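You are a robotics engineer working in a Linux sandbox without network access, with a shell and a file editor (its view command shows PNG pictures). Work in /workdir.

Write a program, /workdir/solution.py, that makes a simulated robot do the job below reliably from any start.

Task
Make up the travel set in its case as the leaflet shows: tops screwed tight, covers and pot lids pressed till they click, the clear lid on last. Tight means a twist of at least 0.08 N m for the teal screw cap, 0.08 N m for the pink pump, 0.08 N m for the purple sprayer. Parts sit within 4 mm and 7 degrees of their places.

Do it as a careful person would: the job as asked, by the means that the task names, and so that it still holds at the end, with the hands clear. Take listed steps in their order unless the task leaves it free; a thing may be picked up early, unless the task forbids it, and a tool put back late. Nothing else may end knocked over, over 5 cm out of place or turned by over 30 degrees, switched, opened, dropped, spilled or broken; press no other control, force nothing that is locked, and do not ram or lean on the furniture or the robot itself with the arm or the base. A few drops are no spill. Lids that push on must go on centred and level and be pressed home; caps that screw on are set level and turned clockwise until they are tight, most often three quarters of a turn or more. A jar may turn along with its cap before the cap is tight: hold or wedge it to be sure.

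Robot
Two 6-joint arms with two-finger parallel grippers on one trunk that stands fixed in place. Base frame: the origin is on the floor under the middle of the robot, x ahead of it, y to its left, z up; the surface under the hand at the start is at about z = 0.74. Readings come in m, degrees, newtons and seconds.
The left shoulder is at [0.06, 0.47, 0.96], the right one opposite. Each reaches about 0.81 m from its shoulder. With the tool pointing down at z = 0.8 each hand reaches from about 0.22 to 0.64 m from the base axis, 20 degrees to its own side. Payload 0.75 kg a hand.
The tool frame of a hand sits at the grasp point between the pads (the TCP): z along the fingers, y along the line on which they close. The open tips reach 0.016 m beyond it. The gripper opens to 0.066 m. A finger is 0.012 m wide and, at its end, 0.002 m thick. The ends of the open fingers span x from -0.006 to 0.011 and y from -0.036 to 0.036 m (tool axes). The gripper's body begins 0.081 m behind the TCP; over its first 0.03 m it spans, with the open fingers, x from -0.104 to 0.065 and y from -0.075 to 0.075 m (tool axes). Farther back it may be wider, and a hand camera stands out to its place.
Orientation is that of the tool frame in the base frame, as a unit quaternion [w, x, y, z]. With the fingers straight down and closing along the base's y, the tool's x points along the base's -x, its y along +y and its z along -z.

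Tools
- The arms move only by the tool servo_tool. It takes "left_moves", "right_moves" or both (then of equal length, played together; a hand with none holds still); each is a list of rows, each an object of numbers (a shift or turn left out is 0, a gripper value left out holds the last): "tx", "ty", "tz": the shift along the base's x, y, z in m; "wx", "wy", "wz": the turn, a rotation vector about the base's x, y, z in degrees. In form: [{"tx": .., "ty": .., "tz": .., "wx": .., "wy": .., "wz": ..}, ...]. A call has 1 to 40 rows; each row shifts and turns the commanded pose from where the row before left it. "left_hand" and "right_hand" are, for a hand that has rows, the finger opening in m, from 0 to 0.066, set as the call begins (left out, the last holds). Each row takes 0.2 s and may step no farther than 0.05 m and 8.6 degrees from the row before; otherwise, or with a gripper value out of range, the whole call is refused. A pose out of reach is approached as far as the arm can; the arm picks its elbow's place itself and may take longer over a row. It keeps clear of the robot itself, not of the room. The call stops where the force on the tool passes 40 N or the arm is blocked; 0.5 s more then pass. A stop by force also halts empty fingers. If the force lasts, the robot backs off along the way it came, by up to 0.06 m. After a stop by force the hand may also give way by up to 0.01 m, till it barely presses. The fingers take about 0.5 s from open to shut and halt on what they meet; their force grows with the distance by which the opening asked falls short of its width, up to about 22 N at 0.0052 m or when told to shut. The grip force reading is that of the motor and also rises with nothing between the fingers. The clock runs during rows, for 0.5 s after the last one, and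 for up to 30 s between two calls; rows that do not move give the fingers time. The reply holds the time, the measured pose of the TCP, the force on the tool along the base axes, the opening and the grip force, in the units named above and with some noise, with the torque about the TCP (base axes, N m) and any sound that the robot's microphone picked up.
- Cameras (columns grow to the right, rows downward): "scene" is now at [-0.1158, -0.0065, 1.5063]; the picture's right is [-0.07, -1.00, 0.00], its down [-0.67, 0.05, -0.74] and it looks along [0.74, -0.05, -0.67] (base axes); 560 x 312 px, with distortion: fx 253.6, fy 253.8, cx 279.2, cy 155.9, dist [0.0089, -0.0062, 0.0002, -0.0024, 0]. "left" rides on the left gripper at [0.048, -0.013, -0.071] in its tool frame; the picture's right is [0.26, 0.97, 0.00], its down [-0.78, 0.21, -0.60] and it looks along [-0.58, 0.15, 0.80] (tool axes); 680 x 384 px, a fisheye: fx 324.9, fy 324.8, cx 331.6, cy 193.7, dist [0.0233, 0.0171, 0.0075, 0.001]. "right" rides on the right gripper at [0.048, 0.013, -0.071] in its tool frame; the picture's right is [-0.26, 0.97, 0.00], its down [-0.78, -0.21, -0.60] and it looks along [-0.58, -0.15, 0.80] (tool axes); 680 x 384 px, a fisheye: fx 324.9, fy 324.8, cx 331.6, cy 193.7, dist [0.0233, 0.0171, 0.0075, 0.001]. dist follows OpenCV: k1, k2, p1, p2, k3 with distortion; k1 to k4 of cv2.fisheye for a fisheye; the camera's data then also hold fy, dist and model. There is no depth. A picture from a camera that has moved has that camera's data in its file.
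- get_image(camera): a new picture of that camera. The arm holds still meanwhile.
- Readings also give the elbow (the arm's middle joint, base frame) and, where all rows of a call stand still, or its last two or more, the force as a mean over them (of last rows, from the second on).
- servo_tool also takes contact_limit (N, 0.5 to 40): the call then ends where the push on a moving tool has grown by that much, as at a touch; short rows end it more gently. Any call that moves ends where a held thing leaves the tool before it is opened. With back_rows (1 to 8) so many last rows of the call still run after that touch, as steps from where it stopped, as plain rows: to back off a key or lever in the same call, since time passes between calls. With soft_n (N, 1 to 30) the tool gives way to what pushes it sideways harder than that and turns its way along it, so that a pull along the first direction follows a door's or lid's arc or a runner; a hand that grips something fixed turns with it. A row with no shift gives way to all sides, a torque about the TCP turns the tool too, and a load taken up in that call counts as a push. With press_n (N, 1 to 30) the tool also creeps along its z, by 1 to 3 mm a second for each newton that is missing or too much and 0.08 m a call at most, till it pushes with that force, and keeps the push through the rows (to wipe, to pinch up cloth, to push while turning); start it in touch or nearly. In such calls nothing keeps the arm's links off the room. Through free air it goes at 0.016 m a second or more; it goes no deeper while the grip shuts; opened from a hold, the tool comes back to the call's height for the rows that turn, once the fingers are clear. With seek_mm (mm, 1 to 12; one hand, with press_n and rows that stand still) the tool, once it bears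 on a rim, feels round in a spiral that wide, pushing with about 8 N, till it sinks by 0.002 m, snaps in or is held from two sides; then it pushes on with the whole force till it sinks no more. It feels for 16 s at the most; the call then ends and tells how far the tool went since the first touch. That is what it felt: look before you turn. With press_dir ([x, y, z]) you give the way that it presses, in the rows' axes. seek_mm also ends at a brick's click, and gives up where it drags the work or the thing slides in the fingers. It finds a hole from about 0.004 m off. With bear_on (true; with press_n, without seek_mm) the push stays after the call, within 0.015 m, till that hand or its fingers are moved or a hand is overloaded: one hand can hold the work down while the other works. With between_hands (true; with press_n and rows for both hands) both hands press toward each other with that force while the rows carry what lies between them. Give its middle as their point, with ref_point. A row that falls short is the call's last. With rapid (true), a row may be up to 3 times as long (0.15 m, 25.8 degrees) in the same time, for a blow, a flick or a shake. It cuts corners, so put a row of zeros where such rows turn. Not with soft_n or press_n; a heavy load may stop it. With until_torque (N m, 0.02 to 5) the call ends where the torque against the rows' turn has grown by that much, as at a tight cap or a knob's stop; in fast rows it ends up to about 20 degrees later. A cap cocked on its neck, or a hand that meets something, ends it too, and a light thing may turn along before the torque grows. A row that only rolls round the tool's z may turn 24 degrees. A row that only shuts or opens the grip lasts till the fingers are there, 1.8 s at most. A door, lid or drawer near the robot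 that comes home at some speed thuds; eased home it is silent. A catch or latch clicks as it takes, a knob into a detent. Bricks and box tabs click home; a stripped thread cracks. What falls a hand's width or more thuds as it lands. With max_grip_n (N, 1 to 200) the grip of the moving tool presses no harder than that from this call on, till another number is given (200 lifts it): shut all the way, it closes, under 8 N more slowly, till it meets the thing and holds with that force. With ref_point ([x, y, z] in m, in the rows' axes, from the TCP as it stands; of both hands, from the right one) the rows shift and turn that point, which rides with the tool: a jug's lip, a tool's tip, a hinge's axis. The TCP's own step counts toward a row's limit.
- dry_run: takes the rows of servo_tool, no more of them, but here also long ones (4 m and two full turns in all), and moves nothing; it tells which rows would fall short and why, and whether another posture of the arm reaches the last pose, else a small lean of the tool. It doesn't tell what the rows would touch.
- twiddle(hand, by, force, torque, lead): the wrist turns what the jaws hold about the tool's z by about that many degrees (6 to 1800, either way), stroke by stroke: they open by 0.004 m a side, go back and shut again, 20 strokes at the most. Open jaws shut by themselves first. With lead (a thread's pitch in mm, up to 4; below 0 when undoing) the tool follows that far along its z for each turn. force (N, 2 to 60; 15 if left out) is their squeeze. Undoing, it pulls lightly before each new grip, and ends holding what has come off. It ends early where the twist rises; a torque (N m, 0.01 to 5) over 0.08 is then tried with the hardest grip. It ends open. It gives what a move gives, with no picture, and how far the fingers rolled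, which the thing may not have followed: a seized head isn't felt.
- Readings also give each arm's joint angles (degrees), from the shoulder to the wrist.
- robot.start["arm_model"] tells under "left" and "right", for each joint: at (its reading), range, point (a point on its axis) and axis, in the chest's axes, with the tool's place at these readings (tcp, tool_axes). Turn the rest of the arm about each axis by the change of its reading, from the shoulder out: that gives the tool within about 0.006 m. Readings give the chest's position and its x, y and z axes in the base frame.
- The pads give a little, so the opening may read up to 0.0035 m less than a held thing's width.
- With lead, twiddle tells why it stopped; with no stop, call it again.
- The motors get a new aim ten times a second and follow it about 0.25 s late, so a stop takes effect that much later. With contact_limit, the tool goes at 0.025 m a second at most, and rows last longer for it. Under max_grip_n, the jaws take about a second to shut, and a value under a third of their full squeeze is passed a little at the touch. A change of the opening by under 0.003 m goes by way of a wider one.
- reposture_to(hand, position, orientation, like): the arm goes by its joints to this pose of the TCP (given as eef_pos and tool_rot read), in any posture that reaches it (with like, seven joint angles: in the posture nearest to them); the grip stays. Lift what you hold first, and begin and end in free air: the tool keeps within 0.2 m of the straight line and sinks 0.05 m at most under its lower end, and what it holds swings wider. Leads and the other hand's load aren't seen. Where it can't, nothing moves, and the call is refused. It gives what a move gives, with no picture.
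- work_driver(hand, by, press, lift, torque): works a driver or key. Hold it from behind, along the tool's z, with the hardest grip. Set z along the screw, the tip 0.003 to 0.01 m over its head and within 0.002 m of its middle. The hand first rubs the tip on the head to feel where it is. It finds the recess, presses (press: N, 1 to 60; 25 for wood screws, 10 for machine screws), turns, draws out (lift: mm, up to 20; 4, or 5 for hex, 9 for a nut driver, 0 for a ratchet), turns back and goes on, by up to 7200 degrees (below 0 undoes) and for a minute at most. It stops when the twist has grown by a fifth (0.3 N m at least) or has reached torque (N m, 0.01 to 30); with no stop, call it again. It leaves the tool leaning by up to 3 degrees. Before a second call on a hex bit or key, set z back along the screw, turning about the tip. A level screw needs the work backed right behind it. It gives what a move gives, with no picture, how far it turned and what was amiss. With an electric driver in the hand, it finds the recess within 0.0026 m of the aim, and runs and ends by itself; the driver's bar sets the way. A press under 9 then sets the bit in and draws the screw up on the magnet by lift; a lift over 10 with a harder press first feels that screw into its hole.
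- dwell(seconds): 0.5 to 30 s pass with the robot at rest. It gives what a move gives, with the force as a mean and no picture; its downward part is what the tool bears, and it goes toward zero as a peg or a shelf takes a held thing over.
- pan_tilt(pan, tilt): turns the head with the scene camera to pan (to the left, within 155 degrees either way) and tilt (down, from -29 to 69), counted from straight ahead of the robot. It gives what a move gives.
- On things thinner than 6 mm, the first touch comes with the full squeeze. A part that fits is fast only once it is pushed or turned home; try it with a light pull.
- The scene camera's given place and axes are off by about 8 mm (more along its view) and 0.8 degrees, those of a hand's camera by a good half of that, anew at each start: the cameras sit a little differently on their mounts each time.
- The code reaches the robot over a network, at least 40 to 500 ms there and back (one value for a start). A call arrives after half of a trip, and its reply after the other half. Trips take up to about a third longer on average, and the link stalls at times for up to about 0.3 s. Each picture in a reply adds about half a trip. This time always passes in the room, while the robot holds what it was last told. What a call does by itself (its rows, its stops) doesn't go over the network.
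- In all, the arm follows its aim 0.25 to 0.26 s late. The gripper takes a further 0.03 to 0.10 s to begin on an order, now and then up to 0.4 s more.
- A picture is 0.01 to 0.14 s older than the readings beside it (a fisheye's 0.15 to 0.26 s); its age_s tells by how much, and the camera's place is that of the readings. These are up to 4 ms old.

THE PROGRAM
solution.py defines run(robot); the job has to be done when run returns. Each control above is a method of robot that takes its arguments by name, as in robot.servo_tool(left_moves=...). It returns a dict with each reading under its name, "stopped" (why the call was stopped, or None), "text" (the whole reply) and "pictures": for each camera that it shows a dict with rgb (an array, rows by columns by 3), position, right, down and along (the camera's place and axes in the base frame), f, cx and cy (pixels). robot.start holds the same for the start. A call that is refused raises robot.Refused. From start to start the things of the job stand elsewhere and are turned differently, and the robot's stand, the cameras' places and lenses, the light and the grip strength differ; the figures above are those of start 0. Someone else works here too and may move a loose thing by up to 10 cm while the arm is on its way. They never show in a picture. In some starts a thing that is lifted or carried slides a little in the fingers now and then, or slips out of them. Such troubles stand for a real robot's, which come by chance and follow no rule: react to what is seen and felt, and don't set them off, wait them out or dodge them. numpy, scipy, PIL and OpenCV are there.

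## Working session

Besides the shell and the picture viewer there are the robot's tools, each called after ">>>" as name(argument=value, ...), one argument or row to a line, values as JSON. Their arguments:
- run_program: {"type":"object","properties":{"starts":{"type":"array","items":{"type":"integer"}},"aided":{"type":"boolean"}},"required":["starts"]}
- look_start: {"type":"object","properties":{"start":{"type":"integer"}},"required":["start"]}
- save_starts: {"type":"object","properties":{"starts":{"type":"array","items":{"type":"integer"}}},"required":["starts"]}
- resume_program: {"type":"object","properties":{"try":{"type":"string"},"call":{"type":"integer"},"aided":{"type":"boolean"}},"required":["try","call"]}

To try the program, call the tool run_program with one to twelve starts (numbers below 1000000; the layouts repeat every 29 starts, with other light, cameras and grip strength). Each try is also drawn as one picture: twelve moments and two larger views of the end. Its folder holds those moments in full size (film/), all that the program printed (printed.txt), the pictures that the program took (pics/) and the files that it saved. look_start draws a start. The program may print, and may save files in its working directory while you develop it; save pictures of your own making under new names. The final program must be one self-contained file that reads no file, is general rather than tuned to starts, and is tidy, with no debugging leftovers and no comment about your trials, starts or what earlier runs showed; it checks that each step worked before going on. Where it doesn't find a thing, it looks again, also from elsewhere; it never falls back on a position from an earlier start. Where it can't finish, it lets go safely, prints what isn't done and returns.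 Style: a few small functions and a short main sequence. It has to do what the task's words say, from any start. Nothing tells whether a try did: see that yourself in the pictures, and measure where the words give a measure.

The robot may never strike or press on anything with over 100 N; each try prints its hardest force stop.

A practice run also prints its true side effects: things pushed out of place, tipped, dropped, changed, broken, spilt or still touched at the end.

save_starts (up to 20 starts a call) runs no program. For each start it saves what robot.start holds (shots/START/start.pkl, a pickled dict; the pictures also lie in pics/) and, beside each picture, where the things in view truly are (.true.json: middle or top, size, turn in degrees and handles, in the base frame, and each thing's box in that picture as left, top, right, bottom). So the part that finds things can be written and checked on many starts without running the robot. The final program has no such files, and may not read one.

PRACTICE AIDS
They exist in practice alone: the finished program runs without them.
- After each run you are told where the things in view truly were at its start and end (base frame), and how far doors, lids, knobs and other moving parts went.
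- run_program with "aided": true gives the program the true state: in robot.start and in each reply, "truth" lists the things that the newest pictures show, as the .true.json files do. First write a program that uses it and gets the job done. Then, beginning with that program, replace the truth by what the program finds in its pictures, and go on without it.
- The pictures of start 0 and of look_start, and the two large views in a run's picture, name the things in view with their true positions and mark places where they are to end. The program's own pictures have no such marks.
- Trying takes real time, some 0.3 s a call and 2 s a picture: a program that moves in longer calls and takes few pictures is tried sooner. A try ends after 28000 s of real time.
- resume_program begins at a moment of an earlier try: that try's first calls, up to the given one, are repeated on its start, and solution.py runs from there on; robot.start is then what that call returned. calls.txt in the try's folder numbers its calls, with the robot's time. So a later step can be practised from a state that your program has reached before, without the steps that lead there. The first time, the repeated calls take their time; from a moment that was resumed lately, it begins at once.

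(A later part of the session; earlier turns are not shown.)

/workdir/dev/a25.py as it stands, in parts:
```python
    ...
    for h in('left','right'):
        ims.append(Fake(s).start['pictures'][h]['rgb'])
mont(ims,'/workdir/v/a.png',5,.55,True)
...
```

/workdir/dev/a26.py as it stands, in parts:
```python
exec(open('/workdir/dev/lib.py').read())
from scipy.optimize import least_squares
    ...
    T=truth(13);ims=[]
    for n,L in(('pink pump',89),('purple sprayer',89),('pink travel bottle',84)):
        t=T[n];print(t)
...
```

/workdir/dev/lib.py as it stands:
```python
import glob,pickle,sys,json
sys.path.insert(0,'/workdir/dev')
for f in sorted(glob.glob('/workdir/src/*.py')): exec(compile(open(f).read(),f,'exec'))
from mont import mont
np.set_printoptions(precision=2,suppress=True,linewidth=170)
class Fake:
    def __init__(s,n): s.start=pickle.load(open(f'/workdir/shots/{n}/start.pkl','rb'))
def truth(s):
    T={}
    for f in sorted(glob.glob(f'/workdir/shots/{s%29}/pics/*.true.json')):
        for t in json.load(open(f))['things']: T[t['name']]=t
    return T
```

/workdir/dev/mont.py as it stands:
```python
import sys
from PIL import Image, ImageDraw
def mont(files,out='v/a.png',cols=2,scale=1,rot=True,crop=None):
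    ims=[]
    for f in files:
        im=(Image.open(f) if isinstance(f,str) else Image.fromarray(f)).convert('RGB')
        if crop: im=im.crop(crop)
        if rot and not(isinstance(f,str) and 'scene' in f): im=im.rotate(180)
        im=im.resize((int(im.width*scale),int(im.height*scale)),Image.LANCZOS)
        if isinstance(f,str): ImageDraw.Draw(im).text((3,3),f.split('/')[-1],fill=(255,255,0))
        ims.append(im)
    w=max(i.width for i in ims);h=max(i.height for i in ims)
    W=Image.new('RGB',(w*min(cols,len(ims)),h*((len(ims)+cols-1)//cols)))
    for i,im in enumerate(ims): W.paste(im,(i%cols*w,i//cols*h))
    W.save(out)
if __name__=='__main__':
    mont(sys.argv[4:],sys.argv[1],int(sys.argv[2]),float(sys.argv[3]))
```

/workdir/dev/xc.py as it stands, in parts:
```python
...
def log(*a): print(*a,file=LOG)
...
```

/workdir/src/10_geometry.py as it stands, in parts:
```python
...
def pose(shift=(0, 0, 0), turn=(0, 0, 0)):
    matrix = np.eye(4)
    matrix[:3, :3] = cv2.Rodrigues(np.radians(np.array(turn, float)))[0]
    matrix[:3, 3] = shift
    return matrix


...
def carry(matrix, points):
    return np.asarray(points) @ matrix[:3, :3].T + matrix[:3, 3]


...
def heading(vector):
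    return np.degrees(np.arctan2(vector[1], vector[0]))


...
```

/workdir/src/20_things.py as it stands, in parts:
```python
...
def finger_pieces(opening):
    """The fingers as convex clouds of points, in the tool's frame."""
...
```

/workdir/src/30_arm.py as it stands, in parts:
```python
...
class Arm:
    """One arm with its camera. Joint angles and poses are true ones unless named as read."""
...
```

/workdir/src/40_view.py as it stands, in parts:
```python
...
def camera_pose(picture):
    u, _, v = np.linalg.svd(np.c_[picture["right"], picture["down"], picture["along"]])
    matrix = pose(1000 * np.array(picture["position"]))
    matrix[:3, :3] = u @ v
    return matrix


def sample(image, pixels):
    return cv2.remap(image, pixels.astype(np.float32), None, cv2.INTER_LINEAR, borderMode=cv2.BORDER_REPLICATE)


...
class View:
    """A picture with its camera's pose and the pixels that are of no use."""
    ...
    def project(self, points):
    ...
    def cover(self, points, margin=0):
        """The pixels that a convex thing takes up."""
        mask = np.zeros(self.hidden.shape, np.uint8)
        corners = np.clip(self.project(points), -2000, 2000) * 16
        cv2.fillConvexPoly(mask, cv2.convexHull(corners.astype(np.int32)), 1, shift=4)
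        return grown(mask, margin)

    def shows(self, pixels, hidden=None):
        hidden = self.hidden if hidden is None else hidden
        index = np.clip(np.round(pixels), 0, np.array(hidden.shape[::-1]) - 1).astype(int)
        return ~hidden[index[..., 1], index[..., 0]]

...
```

View /workdir/v/a.png

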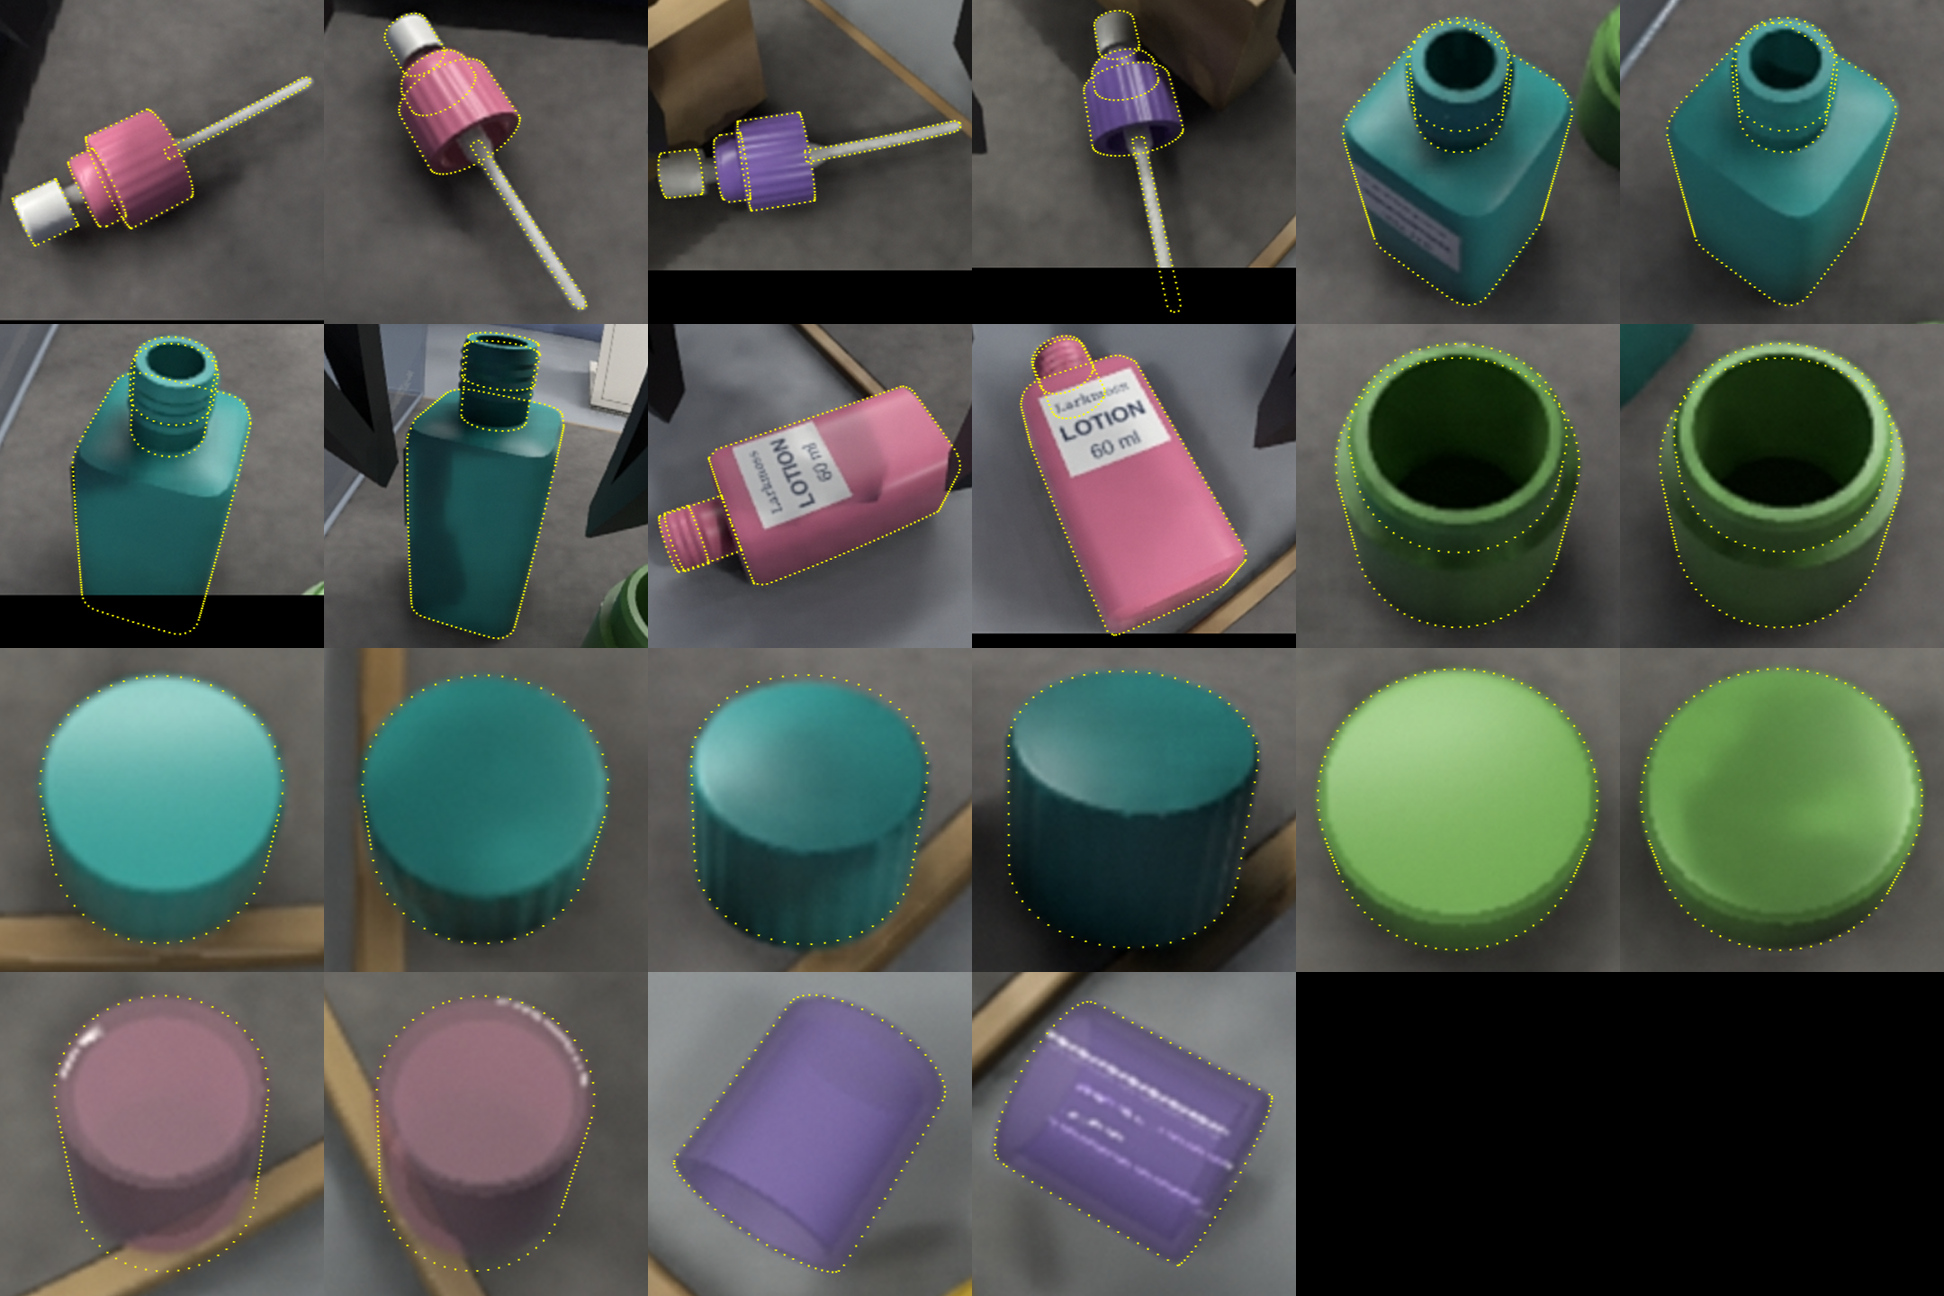

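```bash
cd /workdir && cat > dev/a28.py <<'E'
exec(open('/workdir/dev/lib.py').read())
from collections import defaultdict
S=defaultdict(list);OP=np.array([[1,-.5,-.5],[0,.866,-.866]])
im=np.zeros((900,1440,3),np.uint8)
def add(n,px):
    ab=px@OP.T;c=norm(ab,axis=1);h=np.degrees(np.arctan2(ab[:,1],ab[:,0]))%360;sat=c/(px.max(1)+10)
    S[n].append((heading(ab.mean(0))%360,np.median(sat),np.median(px.max(1))))
    i=np.random.permutation(len(px))[:150];im[(899-sat[i]*899).astype(int).clip(0,899),(h[i]*4).astype(int)%1440]=(255,255,255) if 'cover' in n else (px[i]*1.3).clip(0,255)
for s in range(29):
    for hnd in('left','right'):
        p=Fake(s).start['pictures'][hnd];v=View(p,camera_pose(p));T=truth(s);a=Arm(Fake(s),hnd)
        for piece in finger_pieces(66): v.hidden|=v.cover(carry(a.tool,piece),12)
        g=np.mgrid[-130:130:10,-340:340:10,0:1].squeeze().transpose(1,2,0)+np.r_[np.array(T['brown felt board']['centre'][:2])*1000,748];px=v.project(g)
        felt=np.median(sample(v.rgb,px)[v.shows(px)],axis=0);rgb=v.rgb*felt.mean()/felt;S['_felt'].append(np.r_[felt[[0,2]]/felt[1],felt[1]])
        for t in json.load(open(glob.glob(f'/workdir/shots/{s}/pics/*{hnd}.true.json')[0]))['things']:
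            if any(k in t['name'] for k in('case','board','leaflet','basket','shirt')):continue
            l,u,r,b=t['box'];px=rgb[max(u,0):b,max(l,0):r][~v.hidden[max(u,0):b,max(l,0):r]]
            if len(px)<.9*(r-l)*(b-u) or len(px)<50:continue
            c=norm(px@OP.T,axis=1)/(px.max(1)+10);add(t['name'],px[c>np.percentile(c,88 if t['name'] in('pink pump','purple sprayer') else 60)])
        px=rgb[~v.hidden];c=norm(px@OP.T,axis=1)/(px.max(1)+10);add('_all',px[(c>.1)&(px.max(1)>40)]);add('_all',px[(c>.1)&(px.max(1)>40)])
for n in sorted(S): A=np.array(S[n]);print(f'{n:24}',len(A),*np.percentile(A,[3,50,97],axis=0).T)
for h in range(0,360,30):cv2.putText(im,str(h),(h*4,20),0,.5,(255,255,255));im[::4,h*4]=200
for k in range(10):im[899-k*90,::4]=200
cv2.imwrite('/workdir/v/a.png',cv2.dilate(im,np.ones((2,2)))[...,::-1])
E
python dev/a28.py
```

```text
Traceback (most recent call last):
  File "/workdir/dev/a28.py", line 17, in <module>
    l,u,r,b=t['box'];px=rgb[max(u,0):b,max(l,0):r][~v.hidden[max(u,0):b,max(l,0):r]]
            ~^^^^^^^
KeyError: 'box'
```

View /workdir/v/a.png

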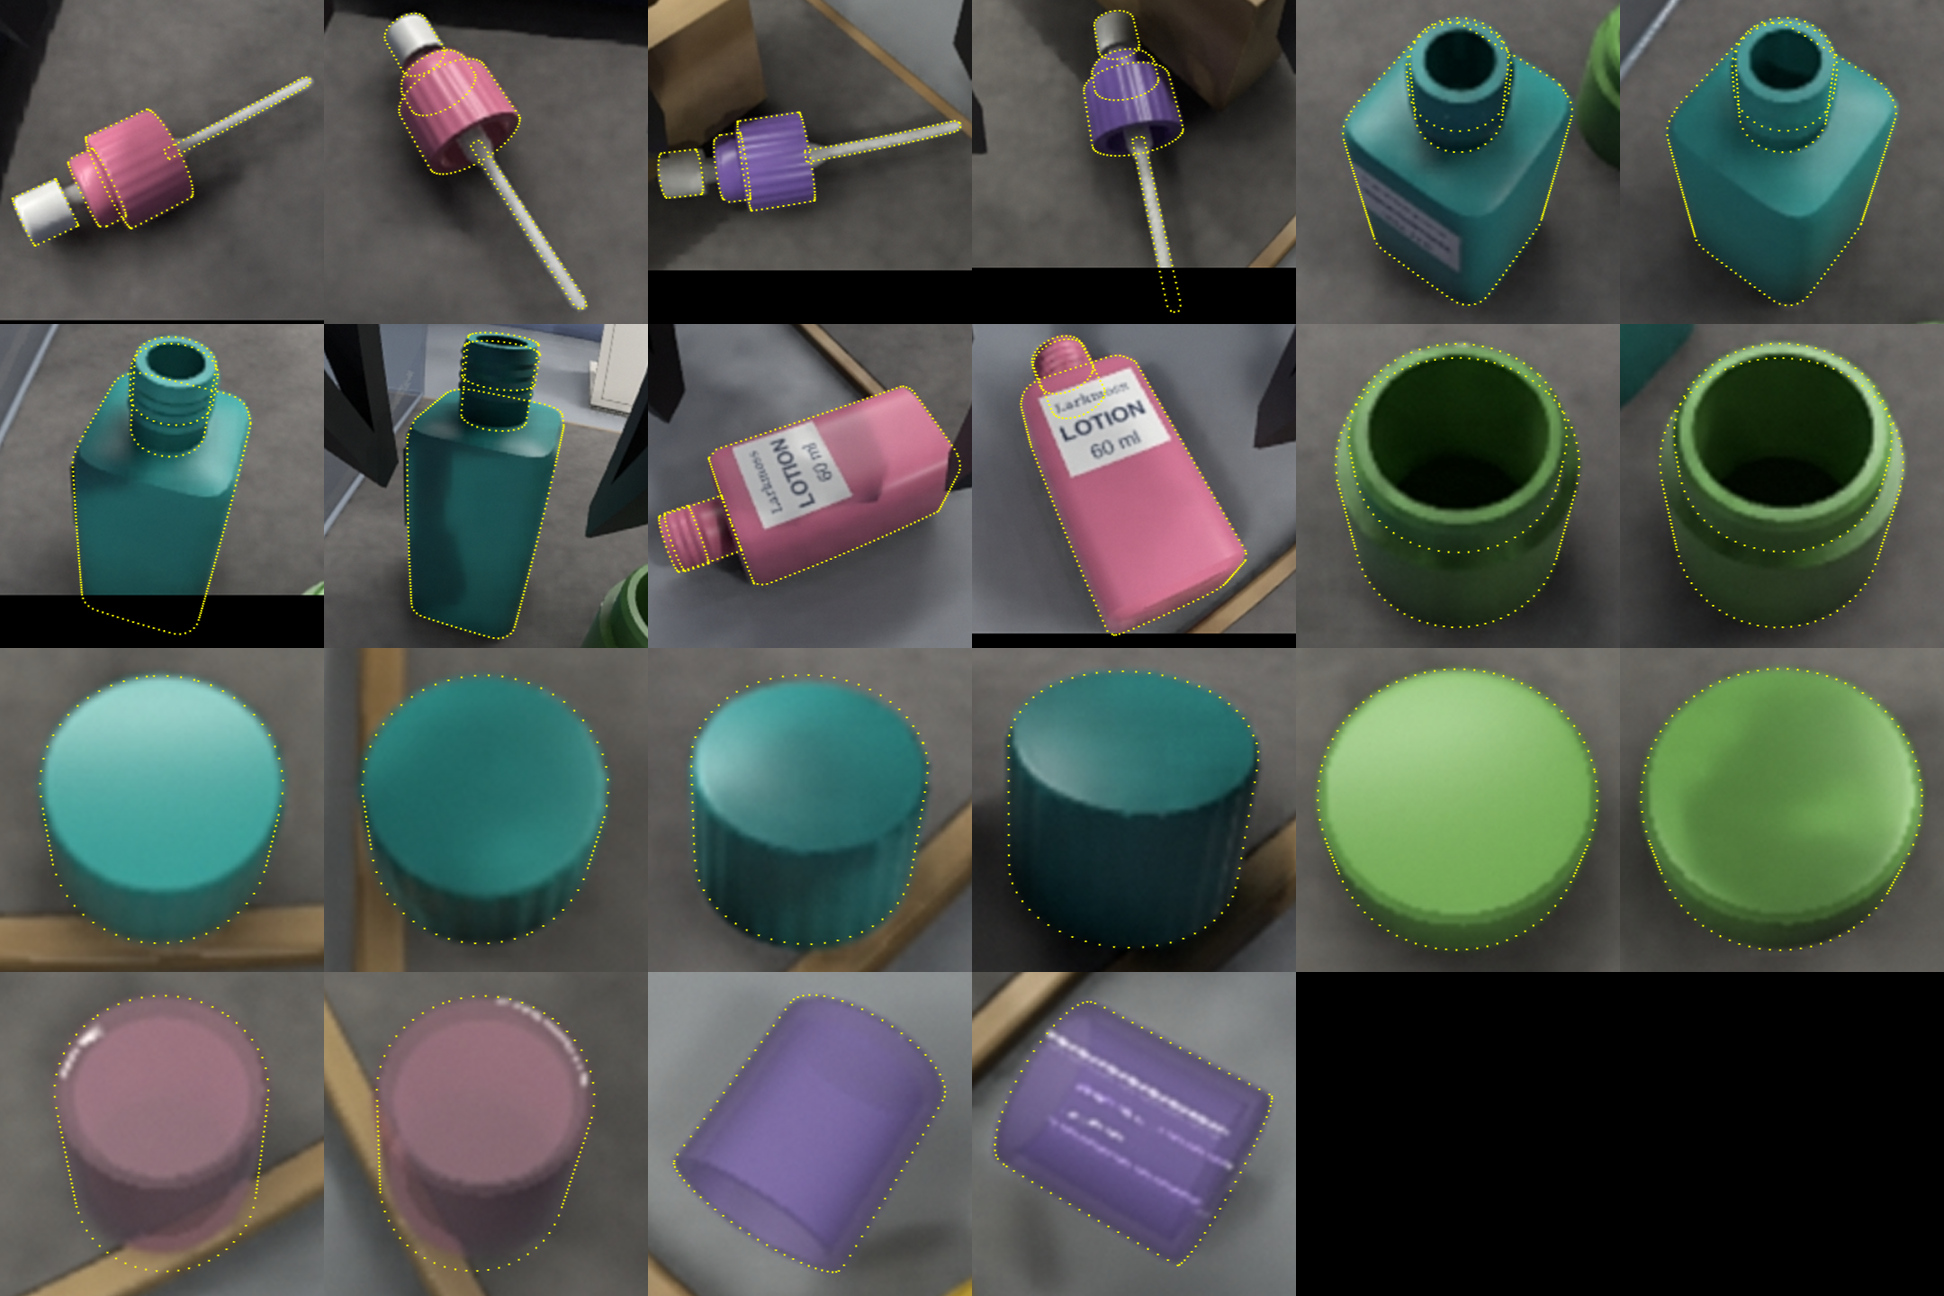

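```bash
cd /workdir && sed -i "s/if any(k in t\['name'\]/if 'box' not in t or any(k in t['name']/" dev/a28.py && python dev/a28.py
```

```text
_all                     116 [  4.34 215.18 340.95] [0.13 0.26 0.41] [ 62.07 115.18 148.18]
_felt                    58 [0.99 1.03 1.09] [0.87 0.94 1.  ] [ 89.35 114.11 140.13]
green pot lid            31 [101.37 103.67 115.54] [0.26 0.38 0.41] [100.48 173.72 220.27]
green travel pot         37 [ 28.55 104.48 207.86] [0.04 0.43 0.51] [ 30.5   70.91 122.29]
pink pump                29 [212.88 337.75 346.54] [0.19 0.34 0.36] [ 73.26 152.62 212.76]
pink pump cover          30 [185.55 328.96 344.51] [0.02 0.17 0.21] [ 73.02 145.38 199.23]
pink travel bottle       22 [292.61 338.79 348.47] [0.25 0.36 0.37] [ 95.69 141.86 186.76]
purple sprayer           31 [ 34.88 255.76 259.62] [0.07 0.37 0.41] [ 88.62 154.32 215.01]
purple sprayer cover     27 [102.78 252.12 255.59] [0.01 0.25 0.29] [107.78 157.17 193.59]
purple travel bottle     24 [252.3  255.31 275.02] [0.37 0.39 0.41] [ 66.26 127.55 204.01]
teal screw cap           31 [ 95.2  180.64 195.05] [0.01 0.53 0.6 ] [108.32 167.84 226.73]
teal travel bottle       26 [175.72 180.76 181.91] [0.48 0.56 0.58] [ 59.55  98.05 118.38]
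yellow pot lid           26 [ 47.4   52.42 202.72] [0.2 0.5 0.6] [105.62 206.2  250.2 ]
yellow travel pot        34 [ 43.13  46.6  217.87] [0.08 0.61 0.69] [ 65.9   97.19 160.03]
```

View /workdir/v/a.png

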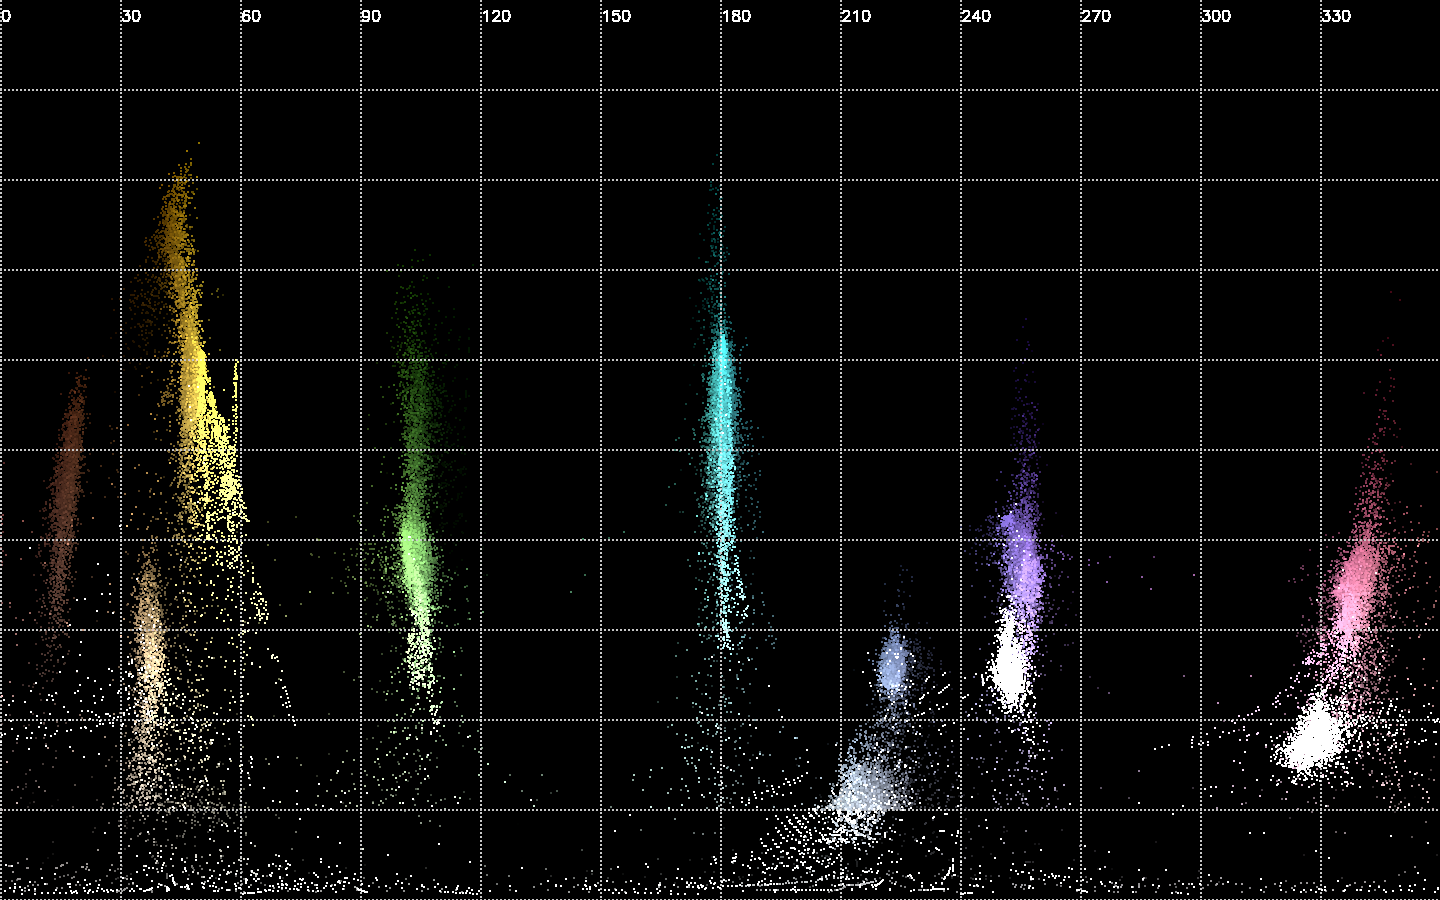

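```bash
cd /workdir && cat > dev/a29.py <<'E'
exec(open('/workdir/dev/lib.py').read())
im=np.full((760,1400,3),255,np.uint8);P=lambda p:np.round(np.c_[720-np.atleast_2d(p)[:,1],400-np.atleast_2d(p)[:,0]]).astype(np.int32)
col=dict(teal=(0,150,150),pink=(230,90,140),purple=(120,60,200),yellow=(200,170,0),green=(60,170,40),clear=(190,190,220))
for s in range(29):
    T=truth(s);c=np.array(T['travel case']['centre'])*1000
    o=[(n[-7:],(np.array(t['centre'])*1000-[c[0],c[1],0]).round().astype(int).tolist(),t['yaw']) for n,t in T.items() if any(k in n for k in('leaflet','basket'))]
    if s==0: print([(n,t['size'],t['foot_top_z']) for n,t in T.items() if n.split()[0] not in col])
    print(s,c[:2],o,T['travel case']['yaw'])
    for n,t in T.items():
        p=np.array(t['centre'])*1000-c;h=np.array(t['size'])*500
        if t['tilt']>60:h=h[[0,2,1]]
        cv2.polylines(im,[P(carry(pose(p,(0,0,t['yaw'])),np.array([[1,1,0],[1,-1,0],[-1,-1,0],[-1,1,0]])*h))],1,col.get(n.split()[0],(0,0,0)),1)
cv2.imwrite('/workdir/v/a.png',im[...,::-1])
E
python dev/a29.py
```

```text
[('brown felt board', [0.76, 0.31, 0.062], [0.74, 0.802]), ('travel case', [0.184, 0.13, 0.032], [0.748, 0.78])]
0 [545.  68.] [] -90.0
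1 [495.  18.] [] -90.0
2 [495.  18.] [('leaflet', [262, 70, 873], -84.0)] -90.0
3 [495.  18.] [('leaflet', [270, -58, 873], -92.0)] -90.0
4 [495. 118.] [] -90.0
5 [495.  18.] [] -90.0
6 [495.  68.] [] -90.0
7 [495. 168.] [('leaflet', [258, -10, 873], -90.0)] -90.0
8 [495.  18.] [] -90.0
9 [495. 118.] [] -90.0
10 [495.  18.] [] -90.0Traceback (most recent call last):
  File "/workdir/dev/a29.py", line 10, in <module>
    p=np.array(t['centre'])*1000-c;h=np.array(t['size'])*500
                                              ~^^^^^^^^
KeyError: 'size'
```

View /workdir/v/a.png

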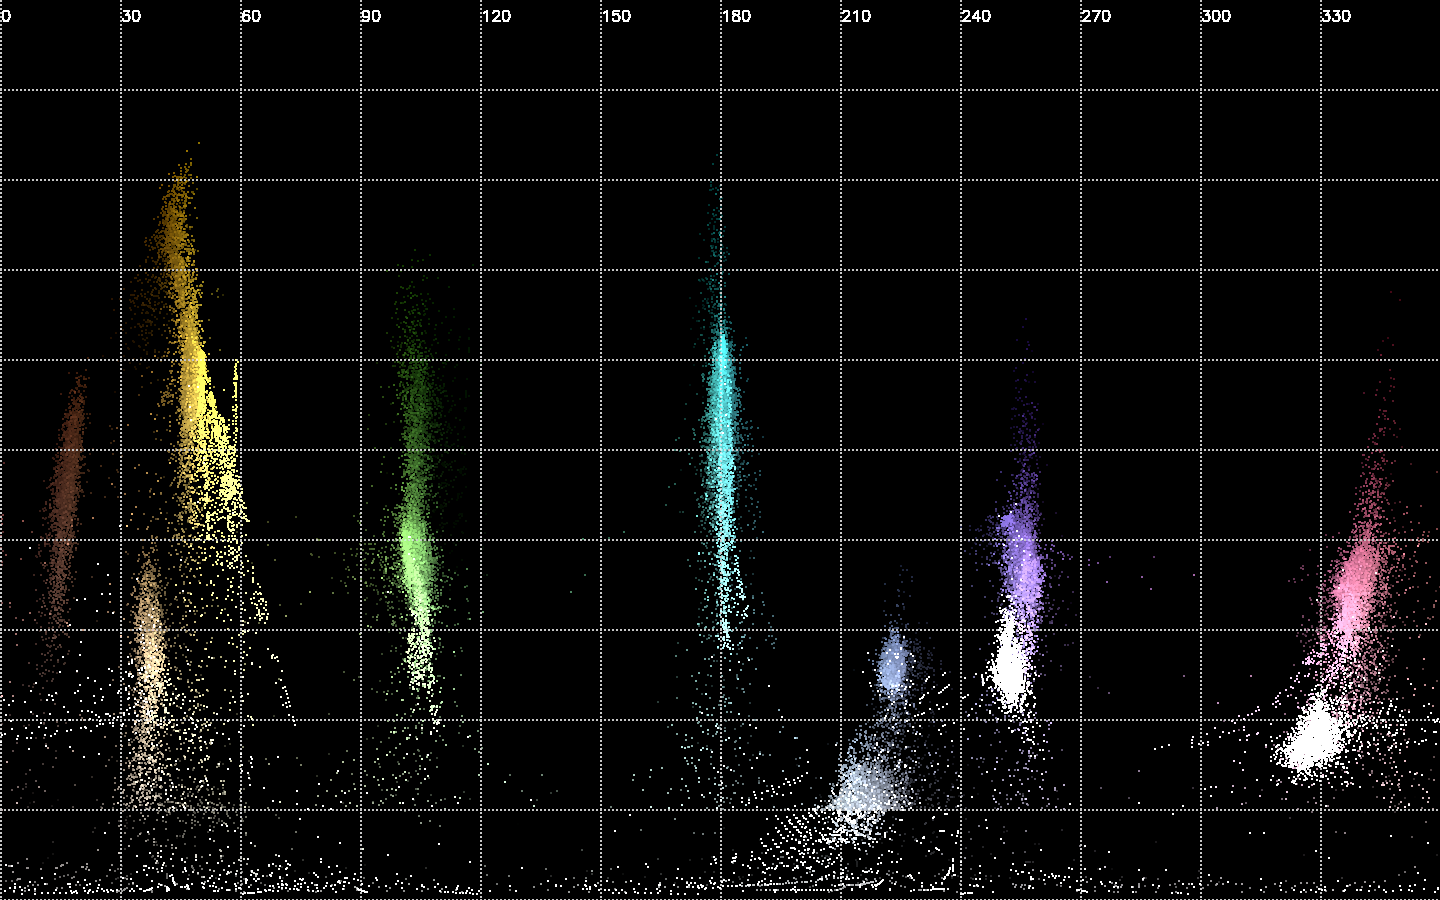

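```bash
cd /workdir && sed -i "s/^        p=np.array(t\['centre'\])\*1000-c;/        if 'size' not in t: print('   ',t);continue\n        if 'leaflet' in n or 'basket' in n: print('   ',t['size'],t['tilt'],t['foot_top_z'])\n&/" dev/a29.py && python dev/a29.py | tail -32 && echo OK
```

```text
4 [495. 118.] [] -90.0
5 [495.  18.] [] -90.0
6 [495.  68.] [] -90.0
7 [495. 168.] [('leaflet', [258, -10, 873], -90.0)] -90.0
    [0.42, 0.193, 0.265] 0 [0.74, 1.005]
8 [495.  18.] [] -90.0
9 [495. 118.] [] -90.0
10 [495.  18.] [] -90.0
    {'name': 'pink t-shirt', 'centre': [0.734, -0.506, 0.781], 'corners': [[0.636, -0.434, 0.757], [0.681, -0.578, 0.75], [0.837, -0.57, 0.756], [0.791, -0.428, 0.761]], 'top_z': 0.872, 'own_corners': [[0.815, -0.51, 0.745], [0.729, -0.529, 0.746], [0.713, -0.424, 0.755], [0.792, -0.565, 0.75]], 'lies_open': 0.16, 'neck': [0.639, -0.453, 0.746], 'box': [411, 139, 441, 165]}
11 [495. 118.] [] -90.0
12 [495.  18.] [] -90.0
    {'name': 'pink t-shirt', 'centre': [0.734, -0.506, 0.781], 'corners': [[0.636, -0.434, 0.757], [0.681, -0.578, 0.75], [0.837, -0.57, 0.756], [0.791, -0.428, 0.761]], 'top_z': 0.872, 'own_corners': [[0.815, -0.51, 0.745], [0.729, -0.529, 0.746], [0.713, -0.424, 0.755], [0.792, -0.565, 0.75]], 'lies_open': 0.16, 'neck': [0.639, -0.453, 0.746], 'box': [350, 68, 374, 88]}
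13 [495.  18.] [] -90.0
14 [495.  18.] [] -90.0
15 [495.  18.] [] -90.0
16 [445.  68.] [('leaflet', [272, 68, 873], -91.0)] -90.0
    [0.42, 0.193, 0.265] 0 [0.74, 1.005]
17 [495.  18.] [] -90.0
18 [495.  68.] [('leaflet', [258, 56, 873], -94.0)] -90.0
    [0.42, 0.193, 0.265] 0 [0.74, 1.005]
19 [495.  18.] [('leaflet', [238, 131, 873], -92.0)] -90.0
    [0.42, 0.193, 0.265] 0 [0.74, 1.005]
20 [495.  18.] [] -90.0
21 [495. 168.] [] -90.0
22 [495.  18.] [] -90.0
23 [495.  18.] [] -90.0
24 [495. 168.] [('leaflet', [289, -24, 873], -79.0)] -90.0
    [0.42, 0.193, 0.265] 0 [0.74, 1.005]
25 [545.  18.] [] -90.0
26 [545.  18.] [] -90.0
27 [495.  18.] [] -90.0
28 [495. 118.] [] -90.0
OK
```

View /workdir/v/a.png

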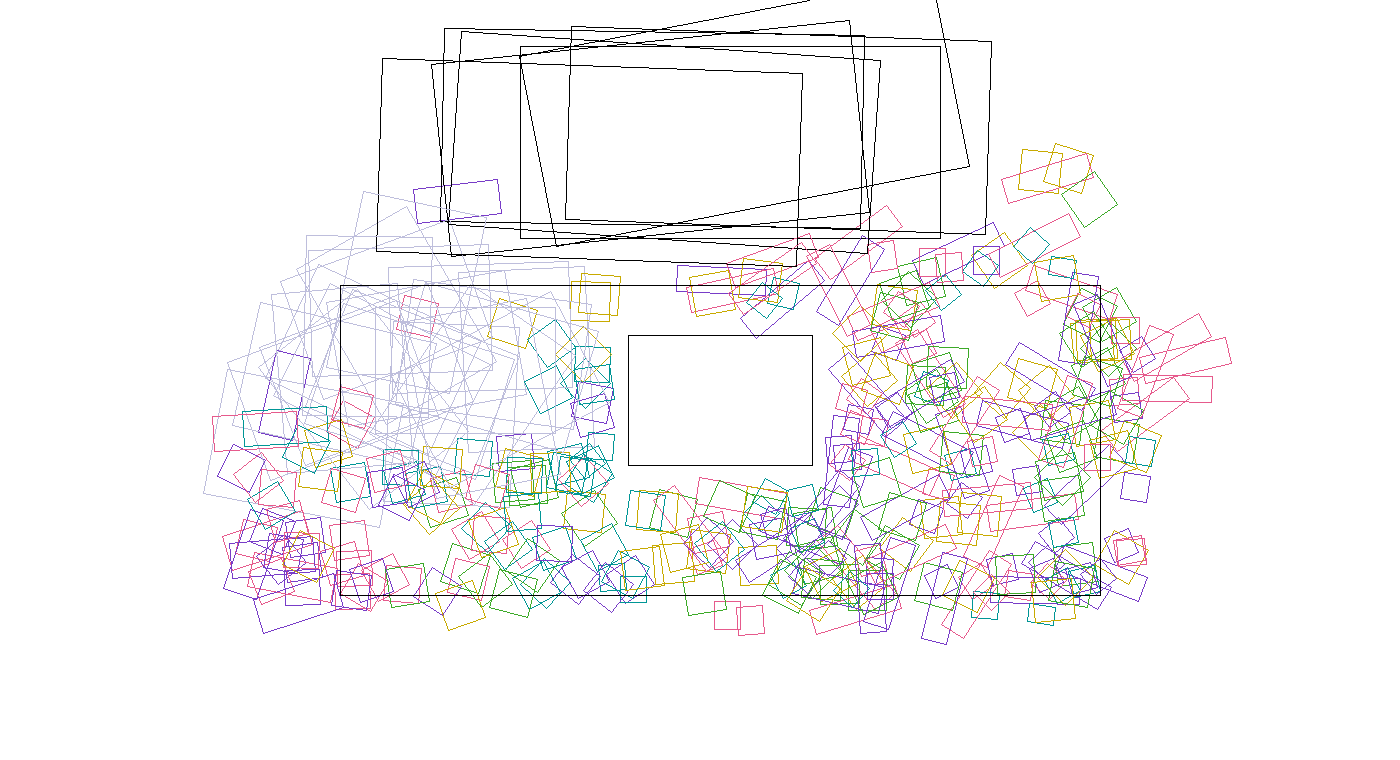

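```bash
cd /workdir && cat > dev/a30.py <<'E'
exec(open('/workdir/dev/lib.py').read())
ims=[]
for s in (1,2,6,13):
    _,sc=pickle.load(open(f'/workdir/runs/005_start{s}/log.pkl','rb'));ims.append(sc['pictures']['scene']['rgb'][20:230,110:490])
mont(ims,'/workdir/v/b.png',2,2.2,False)
E
python dev/a30.py
```

```text
(no output)
```

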